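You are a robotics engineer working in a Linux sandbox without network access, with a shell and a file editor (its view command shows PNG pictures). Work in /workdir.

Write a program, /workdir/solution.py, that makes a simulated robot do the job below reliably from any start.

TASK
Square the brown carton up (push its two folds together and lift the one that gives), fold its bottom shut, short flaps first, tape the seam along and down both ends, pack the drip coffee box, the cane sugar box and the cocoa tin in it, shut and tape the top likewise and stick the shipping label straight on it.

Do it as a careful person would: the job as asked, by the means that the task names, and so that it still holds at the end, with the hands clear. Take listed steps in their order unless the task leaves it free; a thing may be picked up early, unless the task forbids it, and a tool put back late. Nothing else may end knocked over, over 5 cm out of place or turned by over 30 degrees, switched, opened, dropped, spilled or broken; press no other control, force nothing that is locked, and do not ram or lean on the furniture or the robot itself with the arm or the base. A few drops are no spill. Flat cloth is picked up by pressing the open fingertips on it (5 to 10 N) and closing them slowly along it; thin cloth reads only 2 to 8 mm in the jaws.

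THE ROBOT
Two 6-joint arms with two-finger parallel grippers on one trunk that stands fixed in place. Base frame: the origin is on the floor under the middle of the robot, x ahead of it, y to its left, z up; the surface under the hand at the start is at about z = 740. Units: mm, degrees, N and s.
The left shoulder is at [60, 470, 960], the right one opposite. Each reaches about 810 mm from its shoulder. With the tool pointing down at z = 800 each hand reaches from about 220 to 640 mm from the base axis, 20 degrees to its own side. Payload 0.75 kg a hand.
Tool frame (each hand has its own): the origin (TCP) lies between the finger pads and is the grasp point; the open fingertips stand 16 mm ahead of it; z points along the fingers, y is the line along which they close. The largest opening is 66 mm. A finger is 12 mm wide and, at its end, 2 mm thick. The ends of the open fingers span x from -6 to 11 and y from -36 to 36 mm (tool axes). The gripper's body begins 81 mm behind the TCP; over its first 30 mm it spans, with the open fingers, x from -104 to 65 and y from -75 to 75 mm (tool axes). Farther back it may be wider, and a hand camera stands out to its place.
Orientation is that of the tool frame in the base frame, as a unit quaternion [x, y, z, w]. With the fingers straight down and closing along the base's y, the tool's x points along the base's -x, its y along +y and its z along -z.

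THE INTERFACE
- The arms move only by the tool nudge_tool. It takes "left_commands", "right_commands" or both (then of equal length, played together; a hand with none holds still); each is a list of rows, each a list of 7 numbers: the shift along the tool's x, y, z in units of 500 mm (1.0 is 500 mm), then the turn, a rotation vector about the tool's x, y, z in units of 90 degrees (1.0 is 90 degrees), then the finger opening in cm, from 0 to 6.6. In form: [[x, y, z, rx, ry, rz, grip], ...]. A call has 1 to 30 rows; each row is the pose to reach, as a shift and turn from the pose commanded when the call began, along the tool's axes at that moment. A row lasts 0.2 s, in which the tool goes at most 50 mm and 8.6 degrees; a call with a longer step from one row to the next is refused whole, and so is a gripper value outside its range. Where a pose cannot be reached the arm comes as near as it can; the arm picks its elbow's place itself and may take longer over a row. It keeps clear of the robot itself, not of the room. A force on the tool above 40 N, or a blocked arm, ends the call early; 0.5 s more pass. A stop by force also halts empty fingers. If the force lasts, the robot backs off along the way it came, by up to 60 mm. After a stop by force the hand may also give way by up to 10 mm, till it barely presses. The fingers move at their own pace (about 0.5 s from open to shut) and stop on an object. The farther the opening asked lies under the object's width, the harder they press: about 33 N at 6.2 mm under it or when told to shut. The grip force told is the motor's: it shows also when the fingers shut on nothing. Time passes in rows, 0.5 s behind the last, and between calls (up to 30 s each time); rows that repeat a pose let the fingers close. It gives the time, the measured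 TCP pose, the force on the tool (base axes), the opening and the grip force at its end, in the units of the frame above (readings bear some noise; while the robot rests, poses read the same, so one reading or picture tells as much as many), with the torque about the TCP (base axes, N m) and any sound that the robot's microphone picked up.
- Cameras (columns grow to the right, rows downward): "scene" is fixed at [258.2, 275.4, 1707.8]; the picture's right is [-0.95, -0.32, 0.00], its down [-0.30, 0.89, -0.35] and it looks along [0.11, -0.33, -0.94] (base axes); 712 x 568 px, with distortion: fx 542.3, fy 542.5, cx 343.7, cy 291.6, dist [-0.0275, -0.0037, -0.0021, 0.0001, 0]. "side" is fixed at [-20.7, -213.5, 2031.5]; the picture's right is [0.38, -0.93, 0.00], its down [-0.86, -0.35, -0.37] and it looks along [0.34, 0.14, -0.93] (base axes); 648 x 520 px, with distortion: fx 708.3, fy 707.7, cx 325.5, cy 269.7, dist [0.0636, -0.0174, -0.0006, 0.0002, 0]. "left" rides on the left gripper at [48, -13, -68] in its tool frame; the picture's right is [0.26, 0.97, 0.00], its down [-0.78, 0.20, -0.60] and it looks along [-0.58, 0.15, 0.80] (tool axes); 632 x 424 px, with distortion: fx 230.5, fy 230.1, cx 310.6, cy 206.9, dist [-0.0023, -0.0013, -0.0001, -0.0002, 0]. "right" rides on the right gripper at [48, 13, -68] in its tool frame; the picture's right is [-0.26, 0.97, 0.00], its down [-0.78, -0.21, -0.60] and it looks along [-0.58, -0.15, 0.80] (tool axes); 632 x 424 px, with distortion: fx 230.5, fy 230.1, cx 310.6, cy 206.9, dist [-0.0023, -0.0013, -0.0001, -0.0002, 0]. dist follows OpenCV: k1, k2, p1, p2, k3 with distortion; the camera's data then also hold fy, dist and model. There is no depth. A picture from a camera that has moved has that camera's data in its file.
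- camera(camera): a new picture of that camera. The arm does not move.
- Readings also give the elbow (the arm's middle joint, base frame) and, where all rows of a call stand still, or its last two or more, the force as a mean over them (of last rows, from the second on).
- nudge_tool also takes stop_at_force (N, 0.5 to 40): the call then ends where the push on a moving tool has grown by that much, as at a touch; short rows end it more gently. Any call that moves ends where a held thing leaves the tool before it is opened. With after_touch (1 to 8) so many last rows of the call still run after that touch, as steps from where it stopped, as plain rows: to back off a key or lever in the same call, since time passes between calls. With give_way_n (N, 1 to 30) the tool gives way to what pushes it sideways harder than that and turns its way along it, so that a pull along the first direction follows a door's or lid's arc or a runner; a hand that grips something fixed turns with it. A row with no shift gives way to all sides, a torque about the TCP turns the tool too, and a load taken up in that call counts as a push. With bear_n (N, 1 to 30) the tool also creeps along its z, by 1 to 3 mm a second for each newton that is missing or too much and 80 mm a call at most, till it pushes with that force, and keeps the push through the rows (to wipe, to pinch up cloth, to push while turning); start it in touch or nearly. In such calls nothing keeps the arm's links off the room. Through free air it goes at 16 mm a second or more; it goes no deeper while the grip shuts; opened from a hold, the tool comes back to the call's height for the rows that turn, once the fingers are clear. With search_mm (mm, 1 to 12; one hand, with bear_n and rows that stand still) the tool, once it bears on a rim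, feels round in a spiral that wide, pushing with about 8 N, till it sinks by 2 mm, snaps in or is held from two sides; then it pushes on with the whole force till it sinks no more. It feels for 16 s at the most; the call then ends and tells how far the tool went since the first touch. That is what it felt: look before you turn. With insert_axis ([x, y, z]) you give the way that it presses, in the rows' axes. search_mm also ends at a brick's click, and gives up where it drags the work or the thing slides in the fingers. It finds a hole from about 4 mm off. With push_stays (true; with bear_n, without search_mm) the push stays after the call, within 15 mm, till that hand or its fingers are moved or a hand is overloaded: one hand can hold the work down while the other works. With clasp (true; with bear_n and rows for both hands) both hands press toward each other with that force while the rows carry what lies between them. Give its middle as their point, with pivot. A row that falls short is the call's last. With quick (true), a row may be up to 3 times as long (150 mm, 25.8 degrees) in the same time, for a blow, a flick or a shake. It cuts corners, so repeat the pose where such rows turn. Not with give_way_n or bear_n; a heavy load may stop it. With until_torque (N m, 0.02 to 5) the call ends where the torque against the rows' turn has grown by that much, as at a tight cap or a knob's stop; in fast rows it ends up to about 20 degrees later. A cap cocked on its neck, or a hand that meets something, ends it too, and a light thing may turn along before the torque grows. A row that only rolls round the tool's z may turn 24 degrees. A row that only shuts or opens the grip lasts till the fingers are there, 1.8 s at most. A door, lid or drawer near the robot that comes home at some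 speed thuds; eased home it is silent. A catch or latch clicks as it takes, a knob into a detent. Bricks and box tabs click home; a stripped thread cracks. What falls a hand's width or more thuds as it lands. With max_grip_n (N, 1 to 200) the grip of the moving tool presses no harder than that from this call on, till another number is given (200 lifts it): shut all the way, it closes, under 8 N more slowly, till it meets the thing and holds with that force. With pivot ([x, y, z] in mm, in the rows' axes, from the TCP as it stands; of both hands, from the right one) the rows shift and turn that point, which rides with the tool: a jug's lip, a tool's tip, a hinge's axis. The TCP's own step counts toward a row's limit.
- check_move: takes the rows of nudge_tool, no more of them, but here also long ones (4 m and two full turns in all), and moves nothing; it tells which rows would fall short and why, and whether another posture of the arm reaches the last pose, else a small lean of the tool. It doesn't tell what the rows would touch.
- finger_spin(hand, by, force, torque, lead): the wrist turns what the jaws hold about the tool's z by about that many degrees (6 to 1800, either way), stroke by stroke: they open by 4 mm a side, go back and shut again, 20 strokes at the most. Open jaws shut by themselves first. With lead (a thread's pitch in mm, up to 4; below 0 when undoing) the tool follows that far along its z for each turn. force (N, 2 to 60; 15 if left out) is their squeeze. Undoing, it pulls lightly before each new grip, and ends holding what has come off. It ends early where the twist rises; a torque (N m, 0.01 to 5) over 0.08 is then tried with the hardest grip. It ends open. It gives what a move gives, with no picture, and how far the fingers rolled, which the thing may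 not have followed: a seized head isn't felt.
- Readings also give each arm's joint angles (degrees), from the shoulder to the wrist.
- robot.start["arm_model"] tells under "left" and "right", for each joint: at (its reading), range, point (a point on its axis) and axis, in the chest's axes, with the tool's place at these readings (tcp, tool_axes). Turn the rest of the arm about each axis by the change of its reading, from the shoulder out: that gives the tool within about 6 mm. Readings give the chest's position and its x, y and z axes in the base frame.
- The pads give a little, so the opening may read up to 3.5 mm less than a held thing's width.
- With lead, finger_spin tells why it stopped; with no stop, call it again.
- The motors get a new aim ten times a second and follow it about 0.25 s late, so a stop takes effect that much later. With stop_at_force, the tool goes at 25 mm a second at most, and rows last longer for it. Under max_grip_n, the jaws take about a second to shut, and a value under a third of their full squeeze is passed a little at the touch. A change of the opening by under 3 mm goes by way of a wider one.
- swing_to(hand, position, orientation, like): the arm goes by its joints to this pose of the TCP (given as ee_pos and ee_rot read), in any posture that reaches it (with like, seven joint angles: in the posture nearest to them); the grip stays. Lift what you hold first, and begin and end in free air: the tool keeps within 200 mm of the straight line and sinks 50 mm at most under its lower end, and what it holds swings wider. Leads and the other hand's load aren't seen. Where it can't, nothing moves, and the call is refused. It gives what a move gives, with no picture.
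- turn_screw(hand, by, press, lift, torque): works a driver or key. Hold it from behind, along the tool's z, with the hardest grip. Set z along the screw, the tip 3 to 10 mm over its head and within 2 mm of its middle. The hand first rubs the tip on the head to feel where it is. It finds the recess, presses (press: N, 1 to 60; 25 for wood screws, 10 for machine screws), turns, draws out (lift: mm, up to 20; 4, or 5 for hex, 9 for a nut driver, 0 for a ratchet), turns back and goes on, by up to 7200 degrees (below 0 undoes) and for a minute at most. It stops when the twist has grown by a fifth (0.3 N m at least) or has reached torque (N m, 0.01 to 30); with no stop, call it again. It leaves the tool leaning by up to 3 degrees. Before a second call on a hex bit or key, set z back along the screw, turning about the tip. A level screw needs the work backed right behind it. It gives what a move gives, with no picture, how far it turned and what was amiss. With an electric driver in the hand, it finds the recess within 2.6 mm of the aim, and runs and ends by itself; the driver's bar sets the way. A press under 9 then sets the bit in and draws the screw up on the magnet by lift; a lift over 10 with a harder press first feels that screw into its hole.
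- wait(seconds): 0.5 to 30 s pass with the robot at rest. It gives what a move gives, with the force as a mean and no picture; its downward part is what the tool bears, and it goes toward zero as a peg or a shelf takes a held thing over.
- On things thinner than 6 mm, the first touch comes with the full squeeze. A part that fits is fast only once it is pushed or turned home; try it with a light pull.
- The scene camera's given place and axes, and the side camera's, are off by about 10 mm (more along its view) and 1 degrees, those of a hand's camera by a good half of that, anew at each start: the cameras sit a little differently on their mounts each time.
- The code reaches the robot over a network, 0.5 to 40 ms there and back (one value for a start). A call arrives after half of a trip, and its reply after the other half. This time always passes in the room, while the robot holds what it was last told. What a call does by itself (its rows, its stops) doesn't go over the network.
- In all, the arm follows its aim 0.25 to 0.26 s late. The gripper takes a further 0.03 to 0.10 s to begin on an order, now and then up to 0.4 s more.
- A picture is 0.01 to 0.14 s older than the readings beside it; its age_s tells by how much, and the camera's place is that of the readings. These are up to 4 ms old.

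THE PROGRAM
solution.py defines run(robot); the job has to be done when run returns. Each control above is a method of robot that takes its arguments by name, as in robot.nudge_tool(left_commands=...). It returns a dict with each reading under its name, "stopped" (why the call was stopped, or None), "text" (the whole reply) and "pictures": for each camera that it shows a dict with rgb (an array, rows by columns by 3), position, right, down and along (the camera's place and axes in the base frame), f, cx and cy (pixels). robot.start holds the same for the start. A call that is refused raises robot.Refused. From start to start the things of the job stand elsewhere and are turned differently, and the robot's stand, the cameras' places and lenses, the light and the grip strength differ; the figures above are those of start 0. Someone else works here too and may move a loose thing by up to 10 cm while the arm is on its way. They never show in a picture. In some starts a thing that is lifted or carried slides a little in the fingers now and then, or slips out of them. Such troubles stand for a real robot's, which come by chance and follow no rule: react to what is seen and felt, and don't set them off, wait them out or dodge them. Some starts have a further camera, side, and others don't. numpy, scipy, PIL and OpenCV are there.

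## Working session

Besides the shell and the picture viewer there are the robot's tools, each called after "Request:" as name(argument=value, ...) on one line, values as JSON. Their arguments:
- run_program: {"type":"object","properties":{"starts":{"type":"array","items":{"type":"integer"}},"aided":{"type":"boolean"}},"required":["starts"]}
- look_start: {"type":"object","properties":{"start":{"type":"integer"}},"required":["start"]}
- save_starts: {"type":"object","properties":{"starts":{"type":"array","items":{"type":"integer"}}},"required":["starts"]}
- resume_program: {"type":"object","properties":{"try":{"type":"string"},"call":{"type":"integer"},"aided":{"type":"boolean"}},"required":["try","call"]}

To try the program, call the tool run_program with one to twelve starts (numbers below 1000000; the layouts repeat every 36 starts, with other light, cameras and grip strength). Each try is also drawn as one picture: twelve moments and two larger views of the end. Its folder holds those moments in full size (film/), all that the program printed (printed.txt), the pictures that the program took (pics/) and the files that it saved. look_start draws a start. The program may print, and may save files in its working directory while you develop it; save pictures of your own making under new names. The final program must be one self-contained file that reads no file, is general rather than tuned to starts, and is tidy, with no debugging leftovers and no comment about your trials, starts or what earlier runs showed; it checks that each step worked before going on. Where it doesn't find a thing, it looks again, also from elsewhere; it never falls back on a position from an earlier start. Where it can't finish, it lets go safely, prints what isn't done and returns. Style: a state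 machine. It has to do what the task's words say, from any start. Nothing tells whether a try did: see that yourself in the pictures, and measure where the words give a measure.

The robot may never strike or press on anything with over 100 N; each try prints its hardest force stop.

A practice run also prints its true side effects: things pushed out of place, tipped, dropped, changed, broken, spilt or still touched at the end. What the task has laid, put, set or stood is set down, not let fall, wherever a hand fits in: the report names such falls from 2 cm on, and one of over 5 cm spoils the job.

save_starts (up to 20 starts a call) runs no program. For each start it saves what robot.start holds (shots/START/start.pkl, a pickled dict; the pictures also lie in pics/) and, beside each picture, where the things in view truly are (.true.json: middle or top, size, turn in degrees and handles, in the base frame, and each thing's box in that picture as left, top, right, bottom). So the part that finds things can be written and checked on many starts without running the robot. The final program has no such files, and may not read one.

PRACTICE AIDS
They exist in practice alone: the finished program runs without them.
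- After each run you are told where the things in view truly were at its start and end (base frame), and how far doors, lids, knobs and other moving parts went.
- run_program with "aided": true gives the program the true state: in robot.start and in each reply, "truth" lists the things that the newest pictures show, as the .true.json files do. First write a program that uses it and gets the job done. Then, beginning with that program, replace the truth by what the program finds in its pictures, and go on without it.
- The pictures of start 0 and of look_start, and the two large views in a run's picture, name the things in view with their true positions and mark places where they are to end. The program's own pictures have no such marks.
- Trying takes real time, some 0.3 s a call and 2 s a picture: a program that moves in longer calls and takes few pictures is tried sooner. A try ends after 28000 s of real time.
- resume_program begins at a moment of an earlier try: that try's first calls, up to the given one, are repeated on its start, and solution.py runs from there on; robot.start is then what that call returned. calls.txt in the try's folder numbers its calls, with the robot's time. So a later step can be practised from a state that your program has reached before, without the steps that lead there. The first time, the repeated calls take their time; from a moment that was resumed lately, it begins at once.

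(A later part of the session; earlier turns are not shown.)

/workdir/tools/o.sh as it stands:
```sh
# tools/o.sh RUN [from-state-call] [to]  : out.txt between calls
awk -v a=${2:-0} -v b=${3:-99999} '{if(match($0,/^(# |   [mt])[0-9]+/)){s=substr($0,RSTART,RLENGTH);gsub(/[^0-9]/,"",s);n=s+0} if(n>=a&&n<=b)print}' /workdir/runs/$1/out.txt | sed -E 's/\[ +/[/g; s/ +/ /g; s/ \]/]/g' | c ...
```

```bash
cd /workdir && cat src/i_job.py
```

```text
# ----------------------------------------------------------------------------------------------- the job

WORK_HEADING = -56
AWAY_FROM_FEEDER = vec(365, -105, WORK_HEADING)
STRAIGHT, SPLAYED, FOLDED, SHUT = (0, 0, 0, 0), (-31, -31, -24, -24), (78, 78, 52, 52), (90, 90, 90, 90)
TRIES, SETBACKS = 4, 5

# Where each good goes along the carton, the hand's pitch for it, its grip off the middle and its slant coming down:
# the two boxes lie on each other in one half, the tin stands in the other half.
PACKING = {COFFEE: (-42, 85, 28, 14), SUGAR: (-42, 85, 28, 14), TIN: (55, 70, 0, -8)}
SWINGS = {COFFEE: (0, 180), SUGAR: (0, 180), TIN: (0, 35, -35, 70, -70)}

# The state to go on with after a setback; the others are simply tried again.
AFTER_SETBACK = {"square": "find_carton", "stand_up": "find_carton", "shut": "check_flaps", "hold": "check_flaps",
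                 "check_flaps": "find_carton", "tape": "check_gun", "turn_over": "check_turn",
                 "pack": "check_packing", "stick_label": "check_label", "check_label": "stick_label"}
AFTER_GIVING_UP = {"check_gun": "check_tape"}   # giving up any other state ends the job


class Scene:
    """Where the things were last seen, and how to find them again."""

    def __init__(self, hands, eyes):
        self.hands, self.eyes = hands, eyes
        self.carton = vec(420, -150, -90)       # place and heading
        self.on_flaps, self.flaps = True, STRAIGHT
        self.outline, self.offsets = None, []   # the carton's last sighting, and the fixed camera's glances at it
        self.goods = {name: Block(430, 130, 0, *good.size[:2], TABLE + good.size[2]) for name, good in GOODS.items()}
        self.label, self.gun = Frame(520, 190, 0), Frame(390, -550, 10)   # the gun's frame is its handle's

    @property
    def middle(self):
        return ON_FLAPS if self.on_flaps else ON_BOTTOM

    @property
    def creases(self):
        """The standing carton's frame at the height of the upper short flaps' creases."""
        return Frame(*self.carton, self.middle + SHORT_CREASE)

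    @property
    def top(self):
        return Frame(*self.carton, self.middle + 52.5)

    def see_shape(self, what, guesses, height, arms):
        """Find the carton in one of the shapes guessed, each with its further unknowns; returns those as seen."""
        def seek(pictures):
            return best_of(find(shape, np.r_[self.carton, unknowns], pictures, 280) for shape, unknowns in guesses)

        self.outline = self.eyes.locate(what, seek, vec(*self.carton[:2], height), 410, arms, 0.7)
        self.carton = self.outline.x[:3].copy()
        return self.outline.x[3:]

    def see_flat(self):
        self.see_shape("flat carton", [(FLAT_CARTON, [])], TABLE, [self.hands.right])
        self.hands.blocks["carton"] = Block(*self.carton, 362, 253, TABLE + 12)
        return Frame(*self.carton)

    def see_tube(self):
        """Find the opened carton; returns the angle between its walls."""
        self.hands.blocks["carton"] = Block(*self.carton, 230, 253, TABLE + 157)
        return self.see_shape("opened carton", [(TUBE, [90])], TABLE + 80, self.hands.arms)[0]

    def see_carton(self, arms=None):
        """Find the standing carton and how its flaps lean."""
        self.block_carton()
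        guess = standing_carton(self.on_flaps), [0, *self.flaps, *[0] * 4 * self.on_flaps]
        x = self.see_shape("carton", [guess], self.middle + 15, arms or self.hands.arms)
        self.carton[2] += x[0] / 2
        self.flaps = np.minimum(x[1:5], 90)
        self.block_carton()
        return self.creases

    def block_carton(self):
        outward = FLAP * max(0, -cos_sin(min(self.flaps))[1])
        top = self.middle + LONG_CREASE + FLAP * max(cos_sin(angle)[0] for angle in self.flaps)
        self.hands.blocks["carton"] = Block(*self.carton, *2 * (vec(OUTER_LENGTH, OUTER_WIDTH) + outward), top)

    def glance(self):
        """How far the fixed camera shows the carton from its last sighting; None if it does not show it well."""
        (shape, x), picture = self.outline[:2], self.eyes.overview()
        stiff = shape._replace(spread=np.r_[shape.spread[:3], np.full(len(x) - 3, 0.2)])
        sighting = find(stiff, x, [picture], 170)
        if sighting.quality < 0.6 or abs(wrap(sighting.x[2] - x[2], 180)) > 45:
            return None
        shown, meant = (shape.hulls(place)[0].mean(0) for place in (sighting.x, x))
        return (picture.on_plane(picture.project(shown[None], sighting.nudges[0])[0], shown[2]) - meant)[:2]

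    def still_there(self):
        """Just before the hands touch the carton: see that nobody has moved it. The fixed camera has an error of its
        own, so only an offset unlike all earlier ones counts."""
        if (offset := self.glance()) is not None:
            unlike = min((norm(offset - earlier) for earlier in self.offsets), default=0)
            self.offsets.append(offset)
            if unlike > 22:
                raise Setback("the carton has been moved")

    def see_tape(self):
        """Look along the seam from both ends; returns each of the tape's spots' contrast to the card."""
        shape, x = self.outline[:2]
        contrast = np.full(len(TAPE_SPOTS), -1.0)
        for views in SEAM_VIEWS:
            for arm, view in zip(self.hands.arms, views):
                picture = self.eyes.look(arm, self.creases.at(z=-20), 370, view)
                if picture and (sighting := fit(shape, x, [picture])).quality > 0.6:
                    top = Frame(*sighting.x[:3], self.middle + 52)
                    contrast = np.maximum(contrast, tape_contrast(picture, top, sighting.nudges[0]))
            if contrast.min() > TAPE_CONTRAST:
                break
        return contrast

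    def seek_good(self, name, pictures, within=350):
        """Seek a good on either side, with some doubt about the side that it did not lie on last."""
        good, sightings = self.goods[name], []
        length, width, height = *2 * good.half, good.top - TABLE
        for size, doubt in (((length, width, height), 0), ((length, height, width), 0.12)):
            sighting = find(good_shape(name, size), vec(*good.origin[:2], good.heading), pictures, within)
            sightings.append(sighting._replace(quality=sighting.quality - doubt))
        return best_of(sightings)

    def see_good(self, name, sighting=None, enough=0.8):
        if sighting is None or sighting.quality < enough:
            sighting = self.eyes.locate(name, lambda pictures: self.seek_good(name, pictures),
                                        self.goods[name].at(z=TABLE + 20), 280, [self.hands.left])
        length, width, height = np.ptp(sighting.shape.hulls(NONE)[0], axis=0).round()
        self.goods[name] = self.hands.blocks[name] = Block(*sighting.x, length, width, TABLE + height)

    def in_carton(self, name):
        """Look into the open carton: whether enough of a good's colour shows there."""
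        box, (colour, (length, width, _)) = self.creases, GOODS[name]
        opening = box.place(cuboid(range(-99, 100, 2), range(-69, 70, 2), (0,)))
        for view in (VIEWS[3], VIEWS[0], VIEWS[4]):
            picture = self.eyes.look(self.hands.left, box.origin, 270, view)
            if picture and 4 * picture.sample(picture.mask(colour), opening).sum() > 0.25 * length * width:
                return True
        return False

    def seek_label(self, pictures, expected, height, within, check=None):
        return best_of(find(rigid(colour, LABEL, height, 180), vec(*expected.origin[:2], expected.heading), pictures,
                            within, check) for colour in ("white", "light"))

    def see_label(self, picture=None):
        def seek(pictures):
            return self.seek_label(pictures, self.label, LABEL_HEIGHT, 260, on_feeder)

        if picture is None or (sighting := seek([picture])).quality < 0.8:
            sighting = self.eyes.locate("label", seek, self.label.at(z=LABEL_HEIGHT), 280, [self.hands.left])
        self.label = Frame(*sighting.x[:2], wrap(sighting.x[2], 180))
        self.hands.blocks["feeder"] = Block(*self.label.at(21)[:2], self.label.heading, 142, 120, LABEL_HEIGHT)

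    def label_still_there(self):
        self.still_there()
        sighting = self.seek_label([self.eyes.snap(self.hands.left)], self.label, LABEL_HEIGHT, 130, on_feeder)
        if sighting.quality > 0.6 and norm(sighting.x[:2] - self.label.origin[:2]) > 12:
            raise Setback("the label has been moved")

    def place_gun(self, x):
        self.gun = Frame(*x)
        self.hands.blocks["gun"] = Block(*self.gun.at(89, 17)[:2], self.gun.heading, 307, 110, TABLE + 58)

    def see_gun(self, picture=None):
        def seek(pictures):
            return find(LYING_GUN, vec(*self.gun.origin[:2], self.gun.heading), pictures, 600)

        if picture is None or (sighting := seek([picture])).quality < 0.7:
            sighting = self.eyes.locate("tape gun", seek, self.gun.at(60, 12, GUN_HEIGHT), 300, [self.hands.right], 0.7)
        self.place_gun(sighting.x)

    def see_gun_pose(self):
        """Find the gun however it has come to rest; returns how."""
        def seek(pictures):
            for handle, check in GUN_POSES.values():
                sighting = find(handle, vec(*self.gun.origin[:2], self.gun.heading), pictures, 450, check)
                if sighting.quality > 0.65:
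                    break
            roll = Frame(*sighting.x, GUN_HEIGHT).place(GUN_RED[1] - GUN_HANDLE)
            in_view = pictures[0].sample(pictures[0].value > 45, roll).mean() > 0.85
            return sighting if in_view else sighting._replace(quality=min(sighting.quality, 0.45))

        sighting = self.eyes.locate("tape gun", seek, self.gun.at(90, 17, GUN_HEIGHT), 370, [self.hands.right])
        self.place_gun(sighting.x)
        return next(pose for pose, (handle, _) in GUN_POSES.items() if handle is sighting.shape)


class Job:
    """The state machine. Each state is a method that looks, acts, checks, and returns the name of the next state."""

    def __init__(self, robot):
        self.hands = Hands(robot)
        self.eyes = Eyes(self.hands)
        self.scene = Scene(self.hands, self.eyes)
        self.state = "calibrate"
        self.setbacks = Counter()
        self.todo = ["squaring the carton", "shutting the bottom", "taping the bottom",
                     *(f"packing the {name}" for name in GOODS), "shutting the top", "taping the top", "the label"]
        self.flat_place = self.bottom_place = self.pack_place = None
        self.gun_home = self.gun_rest = self.gun_way = None   # its place, the hand's pose there, and the way up
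        self.gun_out, self.strip, self.bare = False, None, None

    def run(self):
        while self.state:
            self.advance()
        self.clear_hands()
        if undone := self.todo + ["putting the tape gun back"] * self.gun_out:
            print("Not done:", ", ".join(undone))

    def advance(self):
        try:
            self.state = getattr(self, self.state)()
        except (Setback, self.hands.robot.Refused) as setback:
            print(f"{self.state}: {setback}")
            again = AFTER_SETBACK.get(self.state, self.state)
            self.state = again if self.may_repeat(self.state) else AFTER_GIVING_UP.get(self.state)
            self.clear_hands()
            if any(arm.holding for arm in self.hands.arms):
                self.state = None

    def repeats(self, what):
        """How often something was repeated since the last step got done."""
        return self.setbacks[what, len(self.todo)]

    def may_repeat(self, what, times=SETBACKS):
        self.setbacks[what, len(self.todo)] += 1
        return self.repeats(what) <= times

    def done(self, step):
        if step in self.todo:
            self.todo.remove(step)

    @property
    def side(self):
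        return "bottom" if self.scene.on_flaps else "top"

    def clear_hands(self):
        """Back out, put down what is held and go to rest, as far as that can be done."""
        hands = self.hands
        for step in (self.put_gun_back, self.back_out, self.put_good_down, self.rest_free_hands) * 2:
            for arm in hands.arms:
                if hands.gap(arm) < 8:
                    arm.holding = None
            try:
                step()
            except (Setback, hands.robot.Refused) as setback:
                print("clearing the hands:", setback)

    def rest_free_hands(self):
        for arm in self.hands.arms:
            if not arm.holding:
                self.hands.rest(arm)

    def back_out(self):
        hands = self.hands
        low = [arm for arm in hands.arms
               if arm.holding in GOODS or not arm.holding and hands.clearance(arm, arm.q) < 20]
        if low:
            ways = {arm: arm.goal.pushing(NONE) for arm in low}
            back = {arm: pose.shifted(-25 * pose.R[:, 2]) for arm, pose in ways.items()}
            hands.move(**{arm.name: [ways[arm], back[arm], back[arm].shifted(90 * Z)] for arm in low}, step=12)

    # ---- getting ready

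    def calibrate(self):
        for arm in self.hands.arms:
            self.hands.rest(arm)
        self.scene.see_flat()
        self.hands.rest(self.hands.right)
        self.scene.outline = self.eyes.calibrate(self.scene.carton)
        self.scene.carton = self.scene.outline.x.copy()
        self.scene.still_there()
        return "survey"

    def survey(self):
        """Find the other things, and choose places for the work that keep clear of the feeder and the gun."""
        scene = self.scene
        picture = self.eyes.look(self.hands.left, vec(440, 150, TABLE), 430, VIEWS[0])
        for name in GOODS:
            scene.see_good(name, scene.seek_good(name, [picture]))
            self.eyes.bare |= scene.goods[name].beside(self.eyes.cells) < 20
        scene.see_label(picture)
        self.eyes.look(self.hands.left, vec(400, 300, TABLE), 400, VIEWS[3])
        scene.see_gun()
        self.gun_home = scene.gun
        self.flat_place = self.free_place(385, -115, 100, (-85, -75, -95), [(0, 430, 310), (-10, 640, 190)])
        self.bottom_place = self.free_place(378, -55, 60, (WORK_HEADING,), [(0, 290, 230)])
        self.pack_place = self.free_place(375, -20, 30, (WORK_HEADING,), [(0, 270, 210)])
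        self.pack_place[2] += ramp(self.pack_place[1], (-50, 0), (-20, 6))   # keeps the far end in the gun's reach
        return "clear_table"

    def free_place(self, x, y, leeway, headings, footprints):
        """A place near x, y where the footprints (shift along, length, width) are free."""
        def merit(place):
            blocks = [Block(*Frame(*place).at(u)[:2], place[2], length, width) for u, length, width in footprints]
            gap = min(block.gap(self.hands.blocks[name]) for block in blocks for name in ("feeder", "gun"))
            return 5 * min(gap, 0) - math.hypot(1.5 * (place[0] - x), place[1] - y) - abs(place[2] - headings[0])

        places = itertools.product(range(x - 30, x + 31, 10), range(y + 20, y - leeway - 1, -10), headings)
< truncated lines 296-391 >
... """Reach for a good, look at it from close by, take it and set it down on the frame that target() gives."""
        hands, scene = self.hands, self.scene
        arm.tip = TIP
        for _ in range(TRIES):
            if scene.goods[name].gap(hands.blocks["feeder"]) < 0:
                hands.rest(hands.right)
                self.pull_clear(name)
            before = scene.goods[name]
            hands.rest(hands.other(arm))
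            path = hands.enter(arm, self.carry_paths(arm, name, ways, target()), ("carton", name))
            hands.move_one(arm, path[1], step=25)
            sighting = scene.seek_good(name, [self.eyes.snap(arm)], 130)
            if sighting.quality > 0.5 and norm(sighting.x[:2] - before.origin[:2]) < 15:
                break
            hands.move_one(arm, path[0], step=25)
            hands.rest(hands.right)
            scene.see_good(name, sighting)
        else:
            raise Setback(f"the {name} does not stay where it was seen")
        scene.see_good(name, sighting, 0.5)
        good = scene.goods[name]
        way = min(ways, key=lambda way: arm.goal.steps_to(carry_path(arm, good, target(), way)[1], 20, 6))
        pick_up(hands, arm, name, carry_path(arm, good, target(), way), 2 * good.half[1])
        del hands.blocks[name]
        if look_at_target:
            look_at_target()
        set_down(hands, arm, carry_path(arm, good, target(), way), 2 * good.half[1])

    def put_good_down(self):
        """Set a good that is still in a hand down on a free spot."""
        hands = self.hands
        for arm, free_spot in zip(hands.arms, (self.bare_spot, self.middle_spot)):
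            if (name := arm.holding) in GOODS:
                spot, pitch = free_spot(name), -math.degrees(math.asin(arm.goal.R[2, 2]))
                target = Frame(*spot.origin[:2], spot.heading, TABLE)
                path = carry_path(arm, spot, target, Way(pitch, 0, 0, 0, 0, TABLE + 202))
                hands.move_one(arm, arm.goal.shifted(max(0, path[6].p[2] - arm.goal.p[2]) * Z))
                set_down(hands, arm, path, 2 * spot.half[1])
                self.scene.goods[name] = hands.blocks[name] = spot

    def lay_out(self):
        """Drag the flat carton to where both hands reach its folds."""
        self.hands.rest(self.hands.left)
        for _ in range(TRIES):
            flat = self.scene.see_flat()
            miss = self.scene.carton - self.flat_place
            if norm(miss[:2]) < 18 and abs(miss[2]) < 7:
                return "square"
            drag_flat(self.hands, flat, Frame(*self.flat_place))
        raise Setback("the flat carton does not go to its place")

    # ---- squaring and standing up

    def square(self):
        flat = Frame(*self.scene.carton)
        crease = spring_open(self.hands, flat, self.scene.still_there)
        self.scene.carton = vec(*flat.at(-63)[:2], flat.heading)
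        bend_over(self.hands, crease, flat.heading, 14)
        return "stand_up"

    def stand_up(self):
        """Turn the squared carton onto its top flaps."""
        angle = self.scene.see_tube()
        tube = Frame(*self.scene.carton)
        if angle < 80:
            bend_over(self.hands, tube.at(105, 0, TABLE + 2.5), tube.heading, angle)
            raise Setback("the carton had sprung back")
        self.done("squaring the carton")
        start, end = tube.at(75 * cos_sin(angle)[0])[:2], self.bottom_place
        keys = [(*start, TABLE + 88, tube.heading, 0, 21), (*start, TABLE + 183, tube.heading, 0, 7),
                (*(start + end[:2]) / 2, TABLE + 175, (tube.heading + end[2]) / 2, -45, 0),
                (*end[:2], ON_FLAPS + 50, end[2], -90, 3.5), (*end[:2], ON_FLAPS - 1, end[2], -90, 7)]
        plans = plan_clasp(self.hands, [(keys, (45,)), (keys, (-45,))])
        if min(plan.room for plan in plans) < -1 and self.may_repeat("shifting", 2):
            self.shift_carton(self.free_place(385, -55, 60, (-88,), [(0, 250, 290)]), TABLE + 88)
            return "stand_up"
        clasp_and_carry(self.hands, plans, self.scene.still_there)
        self.scene.carton, self.scene.flaps = end.copy(), STRAIGHT
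        return "shut"

    def find_carton(self):
        """See how the carton lies after a setback, and go on from there."""
        scene = self.scene
        if "shutting the bottom" not in self.todo:
            return "check_flaps"
        self.hands.blocks["carton"] = Block(*scene.carton, 330, 330, TABLE + 255)
        guesses = [(FLAT_CARTON, []), (TUBE, [90]), (TUBE, [50]), (standing_carton(True), [0, *scene.flaps, *STRAIGHT])]
        scene.see_shape("carton", guesses, TABLE + 80, self.hands.arms)
        if scene.outline.shape is FLAT_CARTON:
            return "lay_out"
        return "stand_up" if scene.outline.shape is TUBE else "check_flaps"

    def shift_carton(self, place, height):
        """Carry the carton, as it is, to another place, holding it at some height."""
        start = self.scene.carton
        keys = [(x, y, height + z, heading, 0, 25)
                for (x, y, heading), z in ((start, 0), (start, 15), (place, 15), (place, -1))]
        clasp_and_carry(self.hands, plan_clasp(self.hands, [(keys, (0, 180))]), self.scene.still_there)
        self.scene.carton = place.copy()

    def at_work_place(self):
        """Look at the standing carton, and carry it back to its place if it has strayed; less is let pass where the
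        state has met setbacks."""
        scene, place = self.scene, self.bottom_place if self.scene.on_flaps else self.pack_place
        mm, degrees = (15, 6) if self.repeats(self.state) + self.repeats("taping") > 1 else (40, 15)
        for _ in range(2):
            box = scene.see_carton()
            miss = scene.carton - place
            if norm(miss[:2]) < mm and abs(miss[2]) < degrees and reaches_far_end(self.hands.right, box):
                return box
            self.shift_carton(place, scene.middle)
        return scene.see_carton()

    # ---- shutting and taping

    def shut(self):
        box = self.at_work_place()
        fold_flaps(self.hands, box, self.scene.flaps, 114 if self.scene.on_flaps else 104, self.scene.still_there)
        self.scene.flaps = FOLDED
        return "check_flaps"

    def check_flaps(self):
        """The long flaps have to lie over the short ones; if not, they are opened and folded again."""
        self.at_work_place()
        long_flaps = self.scene.flaps[2:]
        if min(long_flaps) > 25:
            self.bare = np.ones(len(TAPE_SPOTS), bool)
            return "hold"
        if not self.may_repeat("folding", 3):
            return None
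        return "splay" if max(long_flaps) > 8 else "shut"

    def hold(self):
        hands, scene = self.hands, self.scene
        hold_shut(hands, scene.creases)
        scene.flaps = SHUT
        scene.see_carton([hands.right])
        if hands.tip(hands.left)[2] > scene.creases.origin[2] + 19:
            raise Setback("the flaps do not go down")
        self.done(f"shutting the {self.side}")
        return "tape"

    def take_gun(self):
        """Returns the grip on it."""
        hands, scene, arm = self.hands, self.scene, self.hands.right

        def approach():
            lifts = [gun_lift(scene.gun, twist, x) for twist in (0, 7, 14, 21, 28) for x in (520, 545)]
            return hands.enter(arm, [[lift[0].shifted(130 * Z).opened(OPEN), lift[0].shifted(30 * Z).opened(46), *lift]
                                     for lift in lifts], ("gun",))

        arm.tip = TIP
        for _ in range(TRIES):
            approach()
            before = scene.gun.origin
            scene.see_gun(self.eyes.snap(arm))
            if norm(scene.gun.origin - before) < 20:
                break
        _, above, *lift = approach()
        hands.move(right=above)
        hands.move(right=lift[0].shifted(3 * Z).opened(above.grip), step=6)
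        hands.feel_down(arm)
        if hands.tip(arm)[2] > TABLE + 15:
            raise Setback("a finger has landed on the gun")
        lift = [pose.shifted((hands.tip(arm)[2] - TABLE) * Z) for pose in lift]
        hands.move(right=lift[0].opened(above.grip), rows=3)
        grip_handle(hands)
        if not self.gun_rest:
            self.gun_home, self.gun_rest = scene.gun, lift[0]
        arm.holding, self.gun_way, self.gun_out = "gun", lift[1:2], True
        hands.move(right=lift[1], step=15)
        grip = shifted_grip(GUN_GRIP, measure_grip(self.eyes, GUN_GRIP, vec(8, 4, 1, 2)) * (1, 1, 0, 0))
        self.gun_way = lift[1:]
        hands.move(right=lift[2:-2])
        bear_gun(arm, GUN_GRIP)
        hands.move(right=lift[-2:], step=15)
        return grip

    def put_gun_back(self):
        hands, arm = self.hands, self.hands.right
        if arm.holding == "gun":
            way = self.gun_way[::-1]
            if self.strip:
                self.strip.leave()
            hands.move(right=way[0], step=30)
            hands.move(right=way[:2], step=15)
            arm.load, arm.tip = None, TIP
            hands.move(right=[*way[2:], self.gun_rest], step=15)
            arm.holding = None
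            hands.grip(arm, 46)
            hands.move(right=arm.goal.shifted(130 * Z), step=30)
        arm.load = self.strip = None

    def tape(self):
        hands = self.hands
        self.strip = TapeRun(self.eyes, self.scene.creases, self.take_gun(), self.bare)
        self.strip.up_the_end()
        self.strip.along_the_seam()
        self.strip.down_the_end()
        self.put_gun_back()
        hands.move(left=hands.left.goal.pushing(NONE).shifted(70 * Z))
        return "check_gun"

    def check_gun(self):
        """The gun has to lie as it was found; one that has slipped from the fingers is laid back."""
        pose = self.scene.see_gun_pose()
        gun, home = self.scene.gun, self.gun_home
        self.gun_out = bool(pose != "hub up" or norm(gun.at(90) - home.at(90)) > 45
                            or abs(wrap(gun.heading - home.heading)) > 25)
        if not self.gun_out or not self.may_repeat("laying the gun back"):
            return "check_tape"
        if pose == "on edge":
            tip_gun_over(self.hands, gun)
        else:
            rehang_gun(self.hands, gun, home, pose == "hub down")
            self.scene.gun = home
        return "check_gun"

    def check_tape(self):
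        """Tape again while there are gaps."""
        self.at_work_place()
        if min(self.scene.flaps[2:]) < 75:
            return "check_flaps" if self.may_repeat("taping", 3) else None
        contrast = self.scene.see_tape()
        self.bare = (contrast >= 0) & (contrast < TAPE_CONTRAST)
        if not self.bare.any():
            self.done(f"taping the {self.side}")
        elif self.may_repeat("taping", 3):
            return "hold"
        elif self.bare.sum() > 3:
            return None
        return "turn_over" if self.scene.on_flaps else "stick_label"

    # ---- packing

    def turn_over(self):
        scene = self.scene
        (*start, heading), end = scene.carton, self.pack_place
        near_feeder = Block(*end[:2], -65, 230, 320).gap(self.hands.blocks["feeder"]) < 0
        high, rolls = ON_FLAPS + (110 if near_feeder else 55), (0, 20, -20, 45, -45, 135, -135, 160, -160, 180)
        options = [([(*start, ON_FLAPS, heading, 0, pitch), (*(start + end[:2]) / 2, high, -65, 0, 10),
                     (*end[:2], high, -65, way, 10), (*end[:2], ON_BOTTOM + 1, end[2], way, 25)], rolls)
                   for way in (180, -180) for pitch in (15, 28)]
        clasp_and_carry(self.hands, plan_clasp(self.hands, options), scene.still_there)
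        scene.carton, scene.on_flaps, scene.flaps = end.copy(), False, STRAIGHT
        return "splay"

    def check_turn(self):
        """After a setback in turning the carton over, see whether its taped side is still up."""
        scene = self.scene
        self.hands.blocks["carton"] = Block(*scene.carton, 330, 330, TABLE + 180)
        scene.see_shape("carton", [(standing_carton(True), [0, *SHUT, *STRAIGHT])], TABLE + 80, self.hands.arms)
        if scene.see_tape()[3:-3].max() > 2 * TAPE_CONTRAST:
            return "turn_over"
        scene.on_flaps, scene.flaps = False, STRAIGHT
        return "splay"

    @property
    def unpacked(self):
        return [name for name in GOODS if f"packing the {name}" in self.todo]

    def splay(self):
        box = self.at_work_place()
        splay_flaps(self.hands, box, self.scene.flaps, self.scene.still_there)
        self.scene.flaps = SPLAYED
        return "pack" if self.unpacked and not self.scene.on_flaps else "shut"

    def pack(self):
        hands, scene, name = self.hands, self.scene, self.unpacked[0]
        u, pitch, off_centre, slant = PACKING[name]
        floor = 7 + (scene.goods[COFFEE].top if name == SUGAR else TABLE)
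        ways = [Way(pitch, swing, 0, off_centre, slant, TABLE + 202) for swing in SWINGS[name]]

        def target():
            return Frame(*scene.creases.at(u)[:2], scene.carton[2], floor)

        def look_at_target():
            scene.see_carton([hands.right])
            hands.rest(hands.right)

        awkward = (self.repeats("pack") > 1 + self.repeats("parking") or self.in_the_way(name, 15)
                   or self.room_to_carry(hands.left, name, ways, target(), 6) < 1
                   or self.room_to_carry(hands.left, name, ways, target()) < -5)
        if awkward and self.may_repeat("parking", 3):
            self.park(name)
            return "pack"
        self.carry(hands.left, name, ways, target, look_at_target)
        return "check_packing"

    def check_packing(self):
        name = self.unpacked[0]
        if self.scene.in_carton(name):
            self.hands.blocks.pop(name, None)
            self.done(f"packing the {name}")
        else:
            self.scene.see_good(name)
            if not self.may_repeat("packing"):
                return None
        return "pack" if self.unpacked else "shut"

    # ---- the label

    def stick_label(self):
        def see_top():
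            scene.see_carton([hands.right])
            return scene.top

        hands, scene = self.hands, self.scene
        scene.see_label()
        if hands.plan(hands.left, label_paths(scene.label, scene.top), ("feeder",)).room < -2:
            self.pack_place = AWAY_FROM_FEEDER
            self.at_work_place()
        lay_label(hands, label_paths(scene.label, scene.top), scene.label_still_there, see_top)
        return "check_label"

    def check_label(self):
        scene = self.scene
        box = self.at_work_place()
        meant, height = Frame(*box.at(0, LABEL_SIDE)[:2], box.heading), ON_BOTTOM + 53
        x = self.eyes.locate("label on the carton", lambda pictures: scene.seek_label(pictures, meant, height, 70),
                             meant.at(z=height), 260, [self.hands.left], 0.7).x
        if abs(x[2] - box.heading) < 8:
            self.done("the label")
        return None


def run(robot):
    Job(robot).run()
```

```bash
cd /workdir && W=150 tools/o.sh 077_start201 270 312; cat src/g_taping.py
```

```text
 m270 r [300 38 909] e[1 0 2] F[-2 5 -2] g22 
 t270 true 120 -14 v -1 psi 26 est 121 -12 want 120 -12 24 -4 0 gap 22.0 off 0 0
 m271 r [298 38 901] e[0 0 3] F[-3 5 -2] g22 
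 t271 true 121 -22 v 1 psi 26 est 120 -17 want 120 -20 24 -4 0 gap 22.0 rip off 0 0
 m272 r [298 38 892] e[-1 0 3] F[-2 3 -2] g22 
 t272 true 120 -29 v -0 psi 25 est 121 -26 want 120 -29 24 -4 0 gap 22.0 off 0 0
 m273 r [297 36 881] e[-2 -2 1] F[-4 12 -5] g22 
 t273 true 120 -40 v -4 psi 31 est 118 -35 want 120 -38 30 -4 0 gap 21.9 rip off -0 0
 m274 r [301 37 872] e[0 0 2] F[-3 3 -1] g22 
 t274 true 121 -53 v -2 psi 33 est 120 -46 want 120 -48 30 -4 0 gap 21.9 off 2 0
 m275 r [301 36 866] e[0 -1 2] F[-3 4 0] g22 
 t275 true 121 -59 v -2 psi 33 est 122 -54 want 120 -54 30 -4 0 gap 22.0 off 3 0
 m276 r [302 34 864] e[2 -3 -1] F[-2 11 -6] g23 
 t276 true 121 -63 v -0 psi 39 est 126 -63 want 120 -54 36 -4 0 gap 22.6 off 1 0
 m277 r [299 35 863] e[0 -2 -1] F[-3 10 -5] g23 
 t277 true 122 -60 v -2 psi 45 est 122 -58 want 120 -54 42 -4 0 gap 23.0 off 1 0
 m278 r [298 35 864] e[-2 -3 0] F[-4 11 -5] g24 
 t278 true 121 -59 v -2 psi 50 est 124 -57 want 120 -54 48 -4 0 gap 23.5 snap off 1 0
 m279 r [273 70 876] e[-2 -1 2] F[0 -8 -3] g24 
 t279 true 161 -45 v 1 psi 49 est 162 -43 want 160 -44 48 0 0 gap 23.6 off 0 0
 SHORT 281 right arm can: row 4 (row 4: the arm can't take that pose from this posture; short by 6.0 mm and 1.0 degrees)
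 m281 r [401 -91 982] e[-77 99 4] F[4 4 -4] g22 D175 
 t281 true -67 54 v 19 psi 96 est -72 55 want -170 60 120 0 0 gap 21.7 off 0 0
 m282 r [488 -368 949] e[-64 73 80] F[1 2 -4] g22 D171 
 m283 r [438 -200 939] e[-58 78 32] F[-1 1 -1] g22 D121 
 m285 r [365 -445 817] e[-31 42 73] F[4 1 -6] g22 D88 
 m286 r [366 -444 820] e[-30 43 75] F[2 1 -1] g46 D90 
 m287 r [338 -413 945] e[-58 73 71] F[0 0 -2] g46 D119 
 m288 l [419 -20 995] e[-2 -1 3] F[-1 1 -3] g0 
# 288 check_gun t=428 real=708
 m291 r [310 -466 1011] e[-1 -2 -1] F[2 0 2] g66 
 find [293] red q 0.00 [354.1 -485. -4.1] 0.2s
 find [293] red q 0.52 [366.7 -475.9 8.5] 0.1s
 find [293] red q 0.95 [368.7 -477.4 9.7] 0.1s
 = pose hub down [368.7 -477.4] 10 true [296.0, -490.0, 769.0] 8.0 0
 enter 293 right room 8 option [0] [-3 2 138 0 41 167]
 m296 r [328 -485 746] e[0 -1 1] F[1 -1 2] g50 
 m297 r [327 -485 745] e[0 -1 0] F[0 0 6] g22 
 m301 r [328 -482 766] e[15 -1 11] F[-1 0 27] g18 
 m302 r [317 -482 756] e[4 0 1] F[0 0 4] g50 
 SOUND 303 thud, thud
 m303 r [311 -482 874] e[-1 0 -1] F[0 0 -3] g50 
# 303 check_gun t=468 real=768
 m305 r [311 -464 1013] e[0 0 1] F[1 -1 0] g66 
 find [307] red q 0.00 [354.1 -485. -4.1] 0.0s
 find [307] red q 0.00 [354.1 -485. -4.1] 0.0s
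 find [307] red q 0.00 [354.1 -485. -4.1] 0.0s
 find [311] red q 0.00 [354.1 -485. -4.1] 0.0s
 find [311] red q 0.00 [354.1 -485. -4.1] 0.0s
 find [311] red q 0.00 [354.1 -485. -4.1] 0.0s
 find [312] red q 0.00 [354.1 -485. -4.1] 0.0s
 find [312] red q 0.00 [354.1 -485. -4.1] 0.0s
 find [312] red q 0.00 [354.1 -485. -4.1] 0.0s
 find [313] red q 0.00 [354.1 -485. -4.1] 0.0s
 find [313] red q 0.00 [354.1 -485. -4.1] 0.0s
 find [313] red q 0.00 [354.1 -485. -4.1] 0.0s
 find [317] red q 0.00 [354.1 -485. -4.1] 0.0s
 find [317] red q 0.00 [354.1 -485. -4.1] 0.0s
 find [317] red q 0.00 [354.1 -485. -4.1] 0.0s
 find [321] red q 0.00 [354.1 -485. -4.1] 0.0s
 find [321] red q 0.00 [354.1 -485. -4.1] 0.0s
 find [321] red q 0.00 [354.1 -485. -4.1] 0.0s
 find [324] red q 0.00 [354.1 -485. -4.1] 0.0s
 find [324] red q 0.00 [354.1 -485. -4.1] 0.0s
 find [324] red q 0.00 [354.1 -485. -4.1] 0.0s
 find [328] red q 0.00 [354.1 -485. -4.1] 0.0s
 find [328] red q 0.00 [354.1 -485. -4.1] 0.0s
 find [328] red q 0.00 [354.1 -485. -4.1] 0.0s
!! check_gun: the tape gun was not found
# ------------------------------------------------------------------------------------------------ taping

GUN_GRIP = (vec(-192, 33.2, -3), pitched(0, 90, 180))   # the TCP's pose in the gun's frame
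GUN_MASS_CENTRE, GUN_WEIGHT = vec(-130, 45, 0), 3.5
ROLLER = 12.0                                           # its radius
END_WALL = OUTER_LENGTH + ROLLER
DOWN_THE_END, NEAR_EDGE = -48, -4   # heights over the top: of the strip's ends, and of the end wall's upper edge

# For a gun that is lifted by its handle's end: the hand's swing and pitch in taking it, and the hand's place along
# the gun, its height and its pitch in laying it down.
HANDLE_LEANS = ((0, 90), (0, 70), (0, 110), (90, 70), (90, 110), (0, 50), (0, 130), (90, 55), (90, 125))
LOWERING = ((30, 310, 50), (10, 260, 50), (-40, 235, 55), (-70, 195, 60), (-60, 100, 65))


def with_gun(roller, axes, grip, push=NONE):
    return Pose(roller + axes @ grip[0], axes @ grip[1], 0, push)


def gun_axes(box, lean):
    """The gun's axes when it leans in the plane of the carton's seam."""
    co, si = cos_sin(lean)
    x, y = box.u * co - Z * si, Z * co + box.u * si
    return np.column_stack([x, y, np.cross(x, y)])


def reaches_far_end(arm, box):
    return arm.spare_reach(with_gun(box.at(-END_WALL), gun_axes(box, 24), GUN_GRIP)) > 25


def bear_gun(arm, grip):
    arm.tip = -grip[1].T @ grip[0]
    arm.load = grip[1].T @ (GUN_MASS_CENTRE - grip[0]), GUN_WEIGHT


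def gun_lift(gun, twist, x):
    """The hand's way from where it grips the lying gun, askew by twist: it turns the gun on the table, rolls it up
    over its back edge, so that its weight does not twist it in the fingers, and lifts it."""
    grip = (GUN_GRIP[0] - 7 * Z, GUN_GRIP[1])
    across, edge = turn(90 * Z), vec(-106, 114, -29)
    pivot = vec(x, -470, GUN_HEIGHT) + across @ (edge - grip[0] * LEVEL)
    first = with_gun(gun.at(*-GUN_HANDLE[:2], GUN_HEIGHT), turn(gun.heading * Z), grip)
    path = [first._replace(R=turn(twist * Z) @ first.R)]
    for roll in np.linspace(0, 72, 13):
        axes = across @ turn(-roll * X)
        path.append(with_gun(pivot - axes @ edge + (2 + roll / 30) * Z, axes, grip))
    return path + [path[-1].shifted(vec(10, 0, 60)), Pose(vec(520, -470, 1060), pitched(0, 0), 0, NONE)]


def tip_gun_over(hands, gun):
    """Push a gun that stands on its roll over, so that it comes to lie with its hub up. The fingers rise as they
    push, or it would only slide."""
    arm = hands.right
    arm.tip = TIP
    keys = ((70, 190), (70, 60), (45, 60), (10, 95), (-15, 108), (-50, 116), (-50, 190))
    hands.move(right=hands.enter(arm, [[arm.pose(gun.at(125, v, TABLE + z), pitch, grip=0) for v, z in keys]
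                                       for pitch in (90, 75, 60, 45)], ("gun",)), step=12)


def grip_handle(hands):
    hands.grip(hands.right, 0, 5)
    if not 16 < hands.gap(hands.right) < 32:
        hands.grip(hands.right, OPEN)
        raise Setback("the gun's handle is not in the fingers")


def rehang_gun(hands, gun, home, hub_down):
    """Lift the gun by its handle's end till it hangs from the fingers, and lay it down at home with its hub up."""
    def path(swing, pitch, roll, rounds):
        def hand(point, heading, pitch, grip=0, swing=0):
            return arm.pose(point + (TABLE + 5) * Z, pitch, heading + swing, roll + swing, grip)

        first = gun.heading + 180 * hub_down
        last = first + wrap(home.heading - first) + 360 * rounds
        taken = gun.at(-42, 0, 0 if hub_down else 8)
        return [*(hand(taken + z * Z, first, pitch, grip, swing) for z, grip in ((70, OPEN), (0, 50), (80, 0))),
                *(hand(over.at(30, 0, 310), heading, 90) for heading in np.linspace(first, last, 4)),
                *(hand(over.at(u, 0, z), last, pitch) for u, z, pitch in LOWERING),
                hand(home.at(-42, 0, 10), last, 85), hand(home.at(-42, 0, 130), last, 85, 50)]

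    arm = hands.right
    arm.tip = TIP
    over = Frame(*home.at(max(0, 420 - home.origin[0]))[:2], home.heading)   # from there it is drawn home
    poses = hands.enter(arm, [path(*lean, roll, rounds) for lean in HANDLE_LEANS
                              for rounds in (0, 1, -1) for roll in (0, 180)], ("gun",))
    hands.move(right=poses[1], step=12)
    grip_handle(hands)
    arm.holding = "gun"
    try:
        hands.move(right=poses[2:-1], step=15)
    finally:
        arm.holding = None
        hands.grip(arm, 50)
    hands.move(right=poses[-1])


def measure_grip(eyes, grip, spread):
    """How far the gun sits otherwise in the right hand than grip has it."""
    hands = eyes.hands
    picture = eyes.snap(hands.right)
    picture.slack = picture.slack / 4
    shape, red = held_gun(hands.where(hands.right), grip, spread), picture.keep_broad("red")   # the fingers mirror it

    def likeness(x):
        expected = picture.filled(picture.silhouette(shape.hulls(x)))
        return (expected & red).sum() / (expected | red).sum()

    guess = max((vec(slid, 0, 0, 0) for slid in range(-60, 31, 3)), key=likeness)
    if abs(guess[0]) > 24:
        raise Setback("the gun has slid in the fingers")
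    sighting = fit(shape, guess, [picture])
    return sighting.x if sighting.quality > 0.25 else guess


class TapeRun:
    """One strip of tape: up the carton's +u end, along the seam and down the other end, feeling for the edges and
    listening for the tape as it comes off the roll.

    A key gives the roller's goal in the seam's plane: how far along, how high over the top, the gun's lean, and the
    push along and down. The leans are such that the pushes do not pry the fingers open."""

    def __init__(self, eyes, box, grip, bare):
        self.eyes, self.hands, self.arm, self.box, self.grip = eyes, eyes.hands, eyes.hands.right, box, grip
        self.along, self.top = -box.u, box.at(z=5.5)
        self.bare = bare          # which of the TAPE_SPOTS have no tape yet
        self.first_gap = self.hands.gap(self.arm)
        self.prying = -1          # which way the push pries the fingers open
        self.offset = NONE        # where the roller was felt to be, less where the readings have it
        self.heard_at = -math.inf
        self.detours = [-12, 12, 0, -24, 24]
        self.aside, self.trim, self.key = 0.0, 0.0, (-END_WALL - 5, 65, 145, 0, 0)

    def held(self):
        """The grip, turned by as much as the fingers are pried open."""
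        wider = max(0, self.hands.gap(self.arm) - self.first_gap - 0.1)
        pry = self.prying * (3 * wider + min(2.5, 5 * max(0, wider - 0.15)))
        return self.grip[0], turn(pry * Z) @ self.grip[1]

    def look(self, trust=1.0):
        """Correct the grip by a share of what the hand's camera shows; by all of it if the gun has slid."""
        change = measure_grip(self.eyes, self.held(), vec(2, 2, 6, 0.8))
        if abs(change[0]) > 9:
            self.grip, self.offset = shifted_grip(self.grip, change * (1, 1, 1, 0)), NONE
        else:
            self.grip = shifted_grip(self.grip, change * (0, trust, trust, 0))

    def pose(self, key):
        along, height, lean, push, press = key
        roller = self.top - self.offset + self.along * along + Z * height + self.box.v * (self.aside - self.trim)
        return with_gun(roller, gun_axes(self.box, lean), self.held(), push * self.along - press * Z)

    @property
    def place(self):
        d = self.hands.tip(self.arm) + self.offset - self.top
        return vec(d @ self.along, d[2])

    def go(self, *keys, step=10):
        """Move through keys; returns what was heard on the way."""
        before = len(self.hands.sounds)
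        route = between([self.key, *keys], lambda d: max(2, norm(d[:2]) / step, abs(d[2]) / 4))
        bear_gun(self.arm, self.held())
        self.hands.move(right=[self.pose(key) for key in route], step=max(step, 24))
        self.key = keys[-1]
        bear_gun(self.arm, self.held())
        self.trim = np.clip(0.7 * self.trim + 0.3 * self.hands.lag(self.arm) @ self.box.v, -10, 10)
        if "rip" in self.hands.sounds[before:]:
            self.heard_at = self.key[0]
        return self.hands.sounds[before:]

    def felt(self, axis, value):
        """Take it that the roller is at this value of an axis; returns how far off it seemed."""
        miss = self.place[axis] - value
        self.offset = self.offset - (self.along, Z)[axis] * miss
        if norm(self.offset) > 36:
            raise Setback("the roller is not where it should be")
        return miss

    def settle(self, axis, key):
        for leeway in (2, 2, 3, 4, 5):
            self.go(key)
            if abs(self.felt(axis, key[axis])) < leeway:
                return
        raise Setback("the roller did not find the carton")

    def roll_to_edge(self, axis, sense, keys, expected):
        """Roll on till the surface falls away, and take the roller's place from that edge."""
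        before = 0
        for key in keys:
            self.go(key)
            fell = max(0, sense * self.felt(axis, key[axis]))
            if key[1 - axis] > expected and (fell > 3.5 or fell + before > 5):
                fell += before
                break
            before = fell if fell > 1.2 else 0
        else:
            raise Setback("the roller did not find the carton's edge")
        past = math.sqrt(ROLLER ** 2 - max(0, ROLLER - fell) ** 2)
        self.felt(axis, keys[0][axis] + sense * fell)
        self.felt(1 - axis, past + (OUTER_LENGTH if axis else NEAR_EDGE))
        self.key = (*self.place, *self.key[2:])

    def on_end(self, height, away=0, push=0):
        lean = ramp(self.top[2] + height - TABLE, (50, 143), (105, 170))
        return -END_WALL - away, height, lean, push, -push / 6

    def on_top(self, along, up=0, press=5):
        return along, ROLLER + up, ramp(along, (-97, 98), (-83, 90), (-20, 90), (78, 38)), press / 10, press

    def up_the_end(self):
        self.go(self.key)
        for push in (4, 5.5):
            self.look()
            self.go(self.on_end(30, 35), self.on_end(-5, 35), self.on_end(DOWN_THE_END, 35), step=20)
            self.go(self.on_end(DOWN_THE_END, 12))
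            self.settle(0, self.on_end(DOWN_THE_END, 0, 2.5))
            self.roll_to_edge(0, 1, [self.on_end(height, 0, push) for height in range(DOWN_THE_END, 40, 8)], -24)
            self.go((-114, 24, self.key[2], 0, 0))
            if self.heard_at > -math.inf or not self.bare[:3].any():
                break
        self.blame_the_grip()
        self.go((-108, 24, 140, 0, 0))
        self.look()
        self.land(-100)
        self.heard_at = -97

    def blame_the_grip(self):
        """While the gun is level, a miss in height comes from how it sits in the fingers, and will turn with it."""
        tilt = math.degrees(self.offset[2] / norm(self.grip[0]))
        self.grip, self.offset = (self.grip[0], turn(tilt * Z) @ self.grip[1]), self.offset * LEVEL

    def land(self, along):
        """Set the roller down on the top; if it drops over the edge instead, a little farther on."""
        for up, press in ((14, 0), (7, 0), (0, 4.5)):
            self.go(self.on_top(along, up, press))
        if self.place[1] < ROLLER - 6 or self.place[0] < along - 4:
            self.go(self.on_top(along - 8, 14, 0))
            self.offset = self.offset - 9 * self.along
            self.go(self.on_top(along, 14, 0))
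        self.settle(1, self.on_top(along, 0, 4.5))

    def step_on_top(self, along):
        """Roll a little way, and hop over what may stop the roller."""
        for _ in range(3):
            self.go(self.on_top(along))
            stuck = self.place[0]
            if stuck > along - 8:
                self.felt(1, ROLLER)
                return
            self.key = self.on_top(stuck)
            self.go(self.on_top(stuck, 12, 0), self.on_top(stuck + 16, 12, 0), self.on_top(stuck + 16))
        raise Setback("the roller is stuck")

    def roll_on_top(self, goal):
        """Roll to a place. Where no tape has come off for a stretch, go back and try again a little to one side."""
        while self.key[0] < goal:
            self.step_on_top(min(goal, self.key[0] + 20))
            here = self.key[0]
            if not self.bare[3:-3][abs(TAPE_SPOTS[3:-3, 0] + here) < 30].all():
                self.heard_at = here
            if here - self.heard_at > 32 and self.detours:
                self.go(self.on_top(here, 14, 0))
                self.aside = self.detours.pop(0)
                self.land(max(-101, self.heard_at - 20))

    def along_the_seam(self):
        """Once the tape holds the flaps, the left hand makes way and pins the carton beside the seam."""
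        def pin(u, v, z, pitch, heading=self.box.heading - 58, press=0):
            return left.pose(self.box.at(u, v, z), pitch, heading, grip=0, push=-press * Z)

        left = self.hands.left
        self.roll_on_top(-20)
        self.hands.move(left=left.pose(self.box.at(-55, 0, 40), 45), step=12)
        self.hands.move(left=[pin(-70, 90, 60, 58, None), pin(-60, 90, 60, 45), pin(0, 62, 25, 32)], step=30)
        self.hands.move(left=pin(0, 62, 9, 32, press=10), step=6)
        self.roll_on_top(78)
        self.roll_to_edge(1, -1, [self.on_top(along, 0, 4.5) for along in range(84, 150, 6)], 85)

    def down_the_end(self):
        """Roll down the far end, from just under its edge, and lean the gun till its blade cuts the tape."""
        def on_wall(height, push=4, lean=24):
            return END_WALL + 7 * (push == 0), height, lean, -push, 0

        def roll(*heights):
            for height in heights:
                self.go(on_wall(height, lean=24 + 6 * (height < -30)))
                self.felt(0, END_WALL)

        self.go(on_wall(8, 0, 38), on_wall(-4, 0))
        self.look(0.4)
        self.prying, self.heard_at = 1, -math.inf
        for first, aside in ((-5, 0), (-1, -10), (1, 20)):
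            self.aside += aside
            self.go(on_wall(first, 0))
            self.settle(0, on_wall(first - 3, 3))
            for _ in range(4):
                roll(first)
                if self.place[1] > first - 3:
                    break
            roll(-12, -20, -29, -38)
            if self.heard_at > -math.inf or not self.bare[-3:].any():
                break
            self.go(on_wall(-38, 0))
        roll(DOWN_THE_END, DOWN_THE_END - 6)
        for lean in range(36, 70, 6):
            if self.go(on_wall(DOWN_THE_END - 6, lean=lean))[-1:] == ["snap"]:
                break

    def leave(self):
        """Back off the carton and fly the gun over it to the near end."""
        along, height, lean = self.key[:3]
        if abs(along) > OUTER_LENGTH:
            along = math.copysign(END_WALL + 40, along)
        self.offset = NONE
        self.go((along, height + 10, max(lean, 45), 0, 0))
        self.go((along, 60, ramp(along, (-160, 120), (160, 70)), 0, 0), (-END_WALL - 50, 60, 120, 0, 0), step=24)
```

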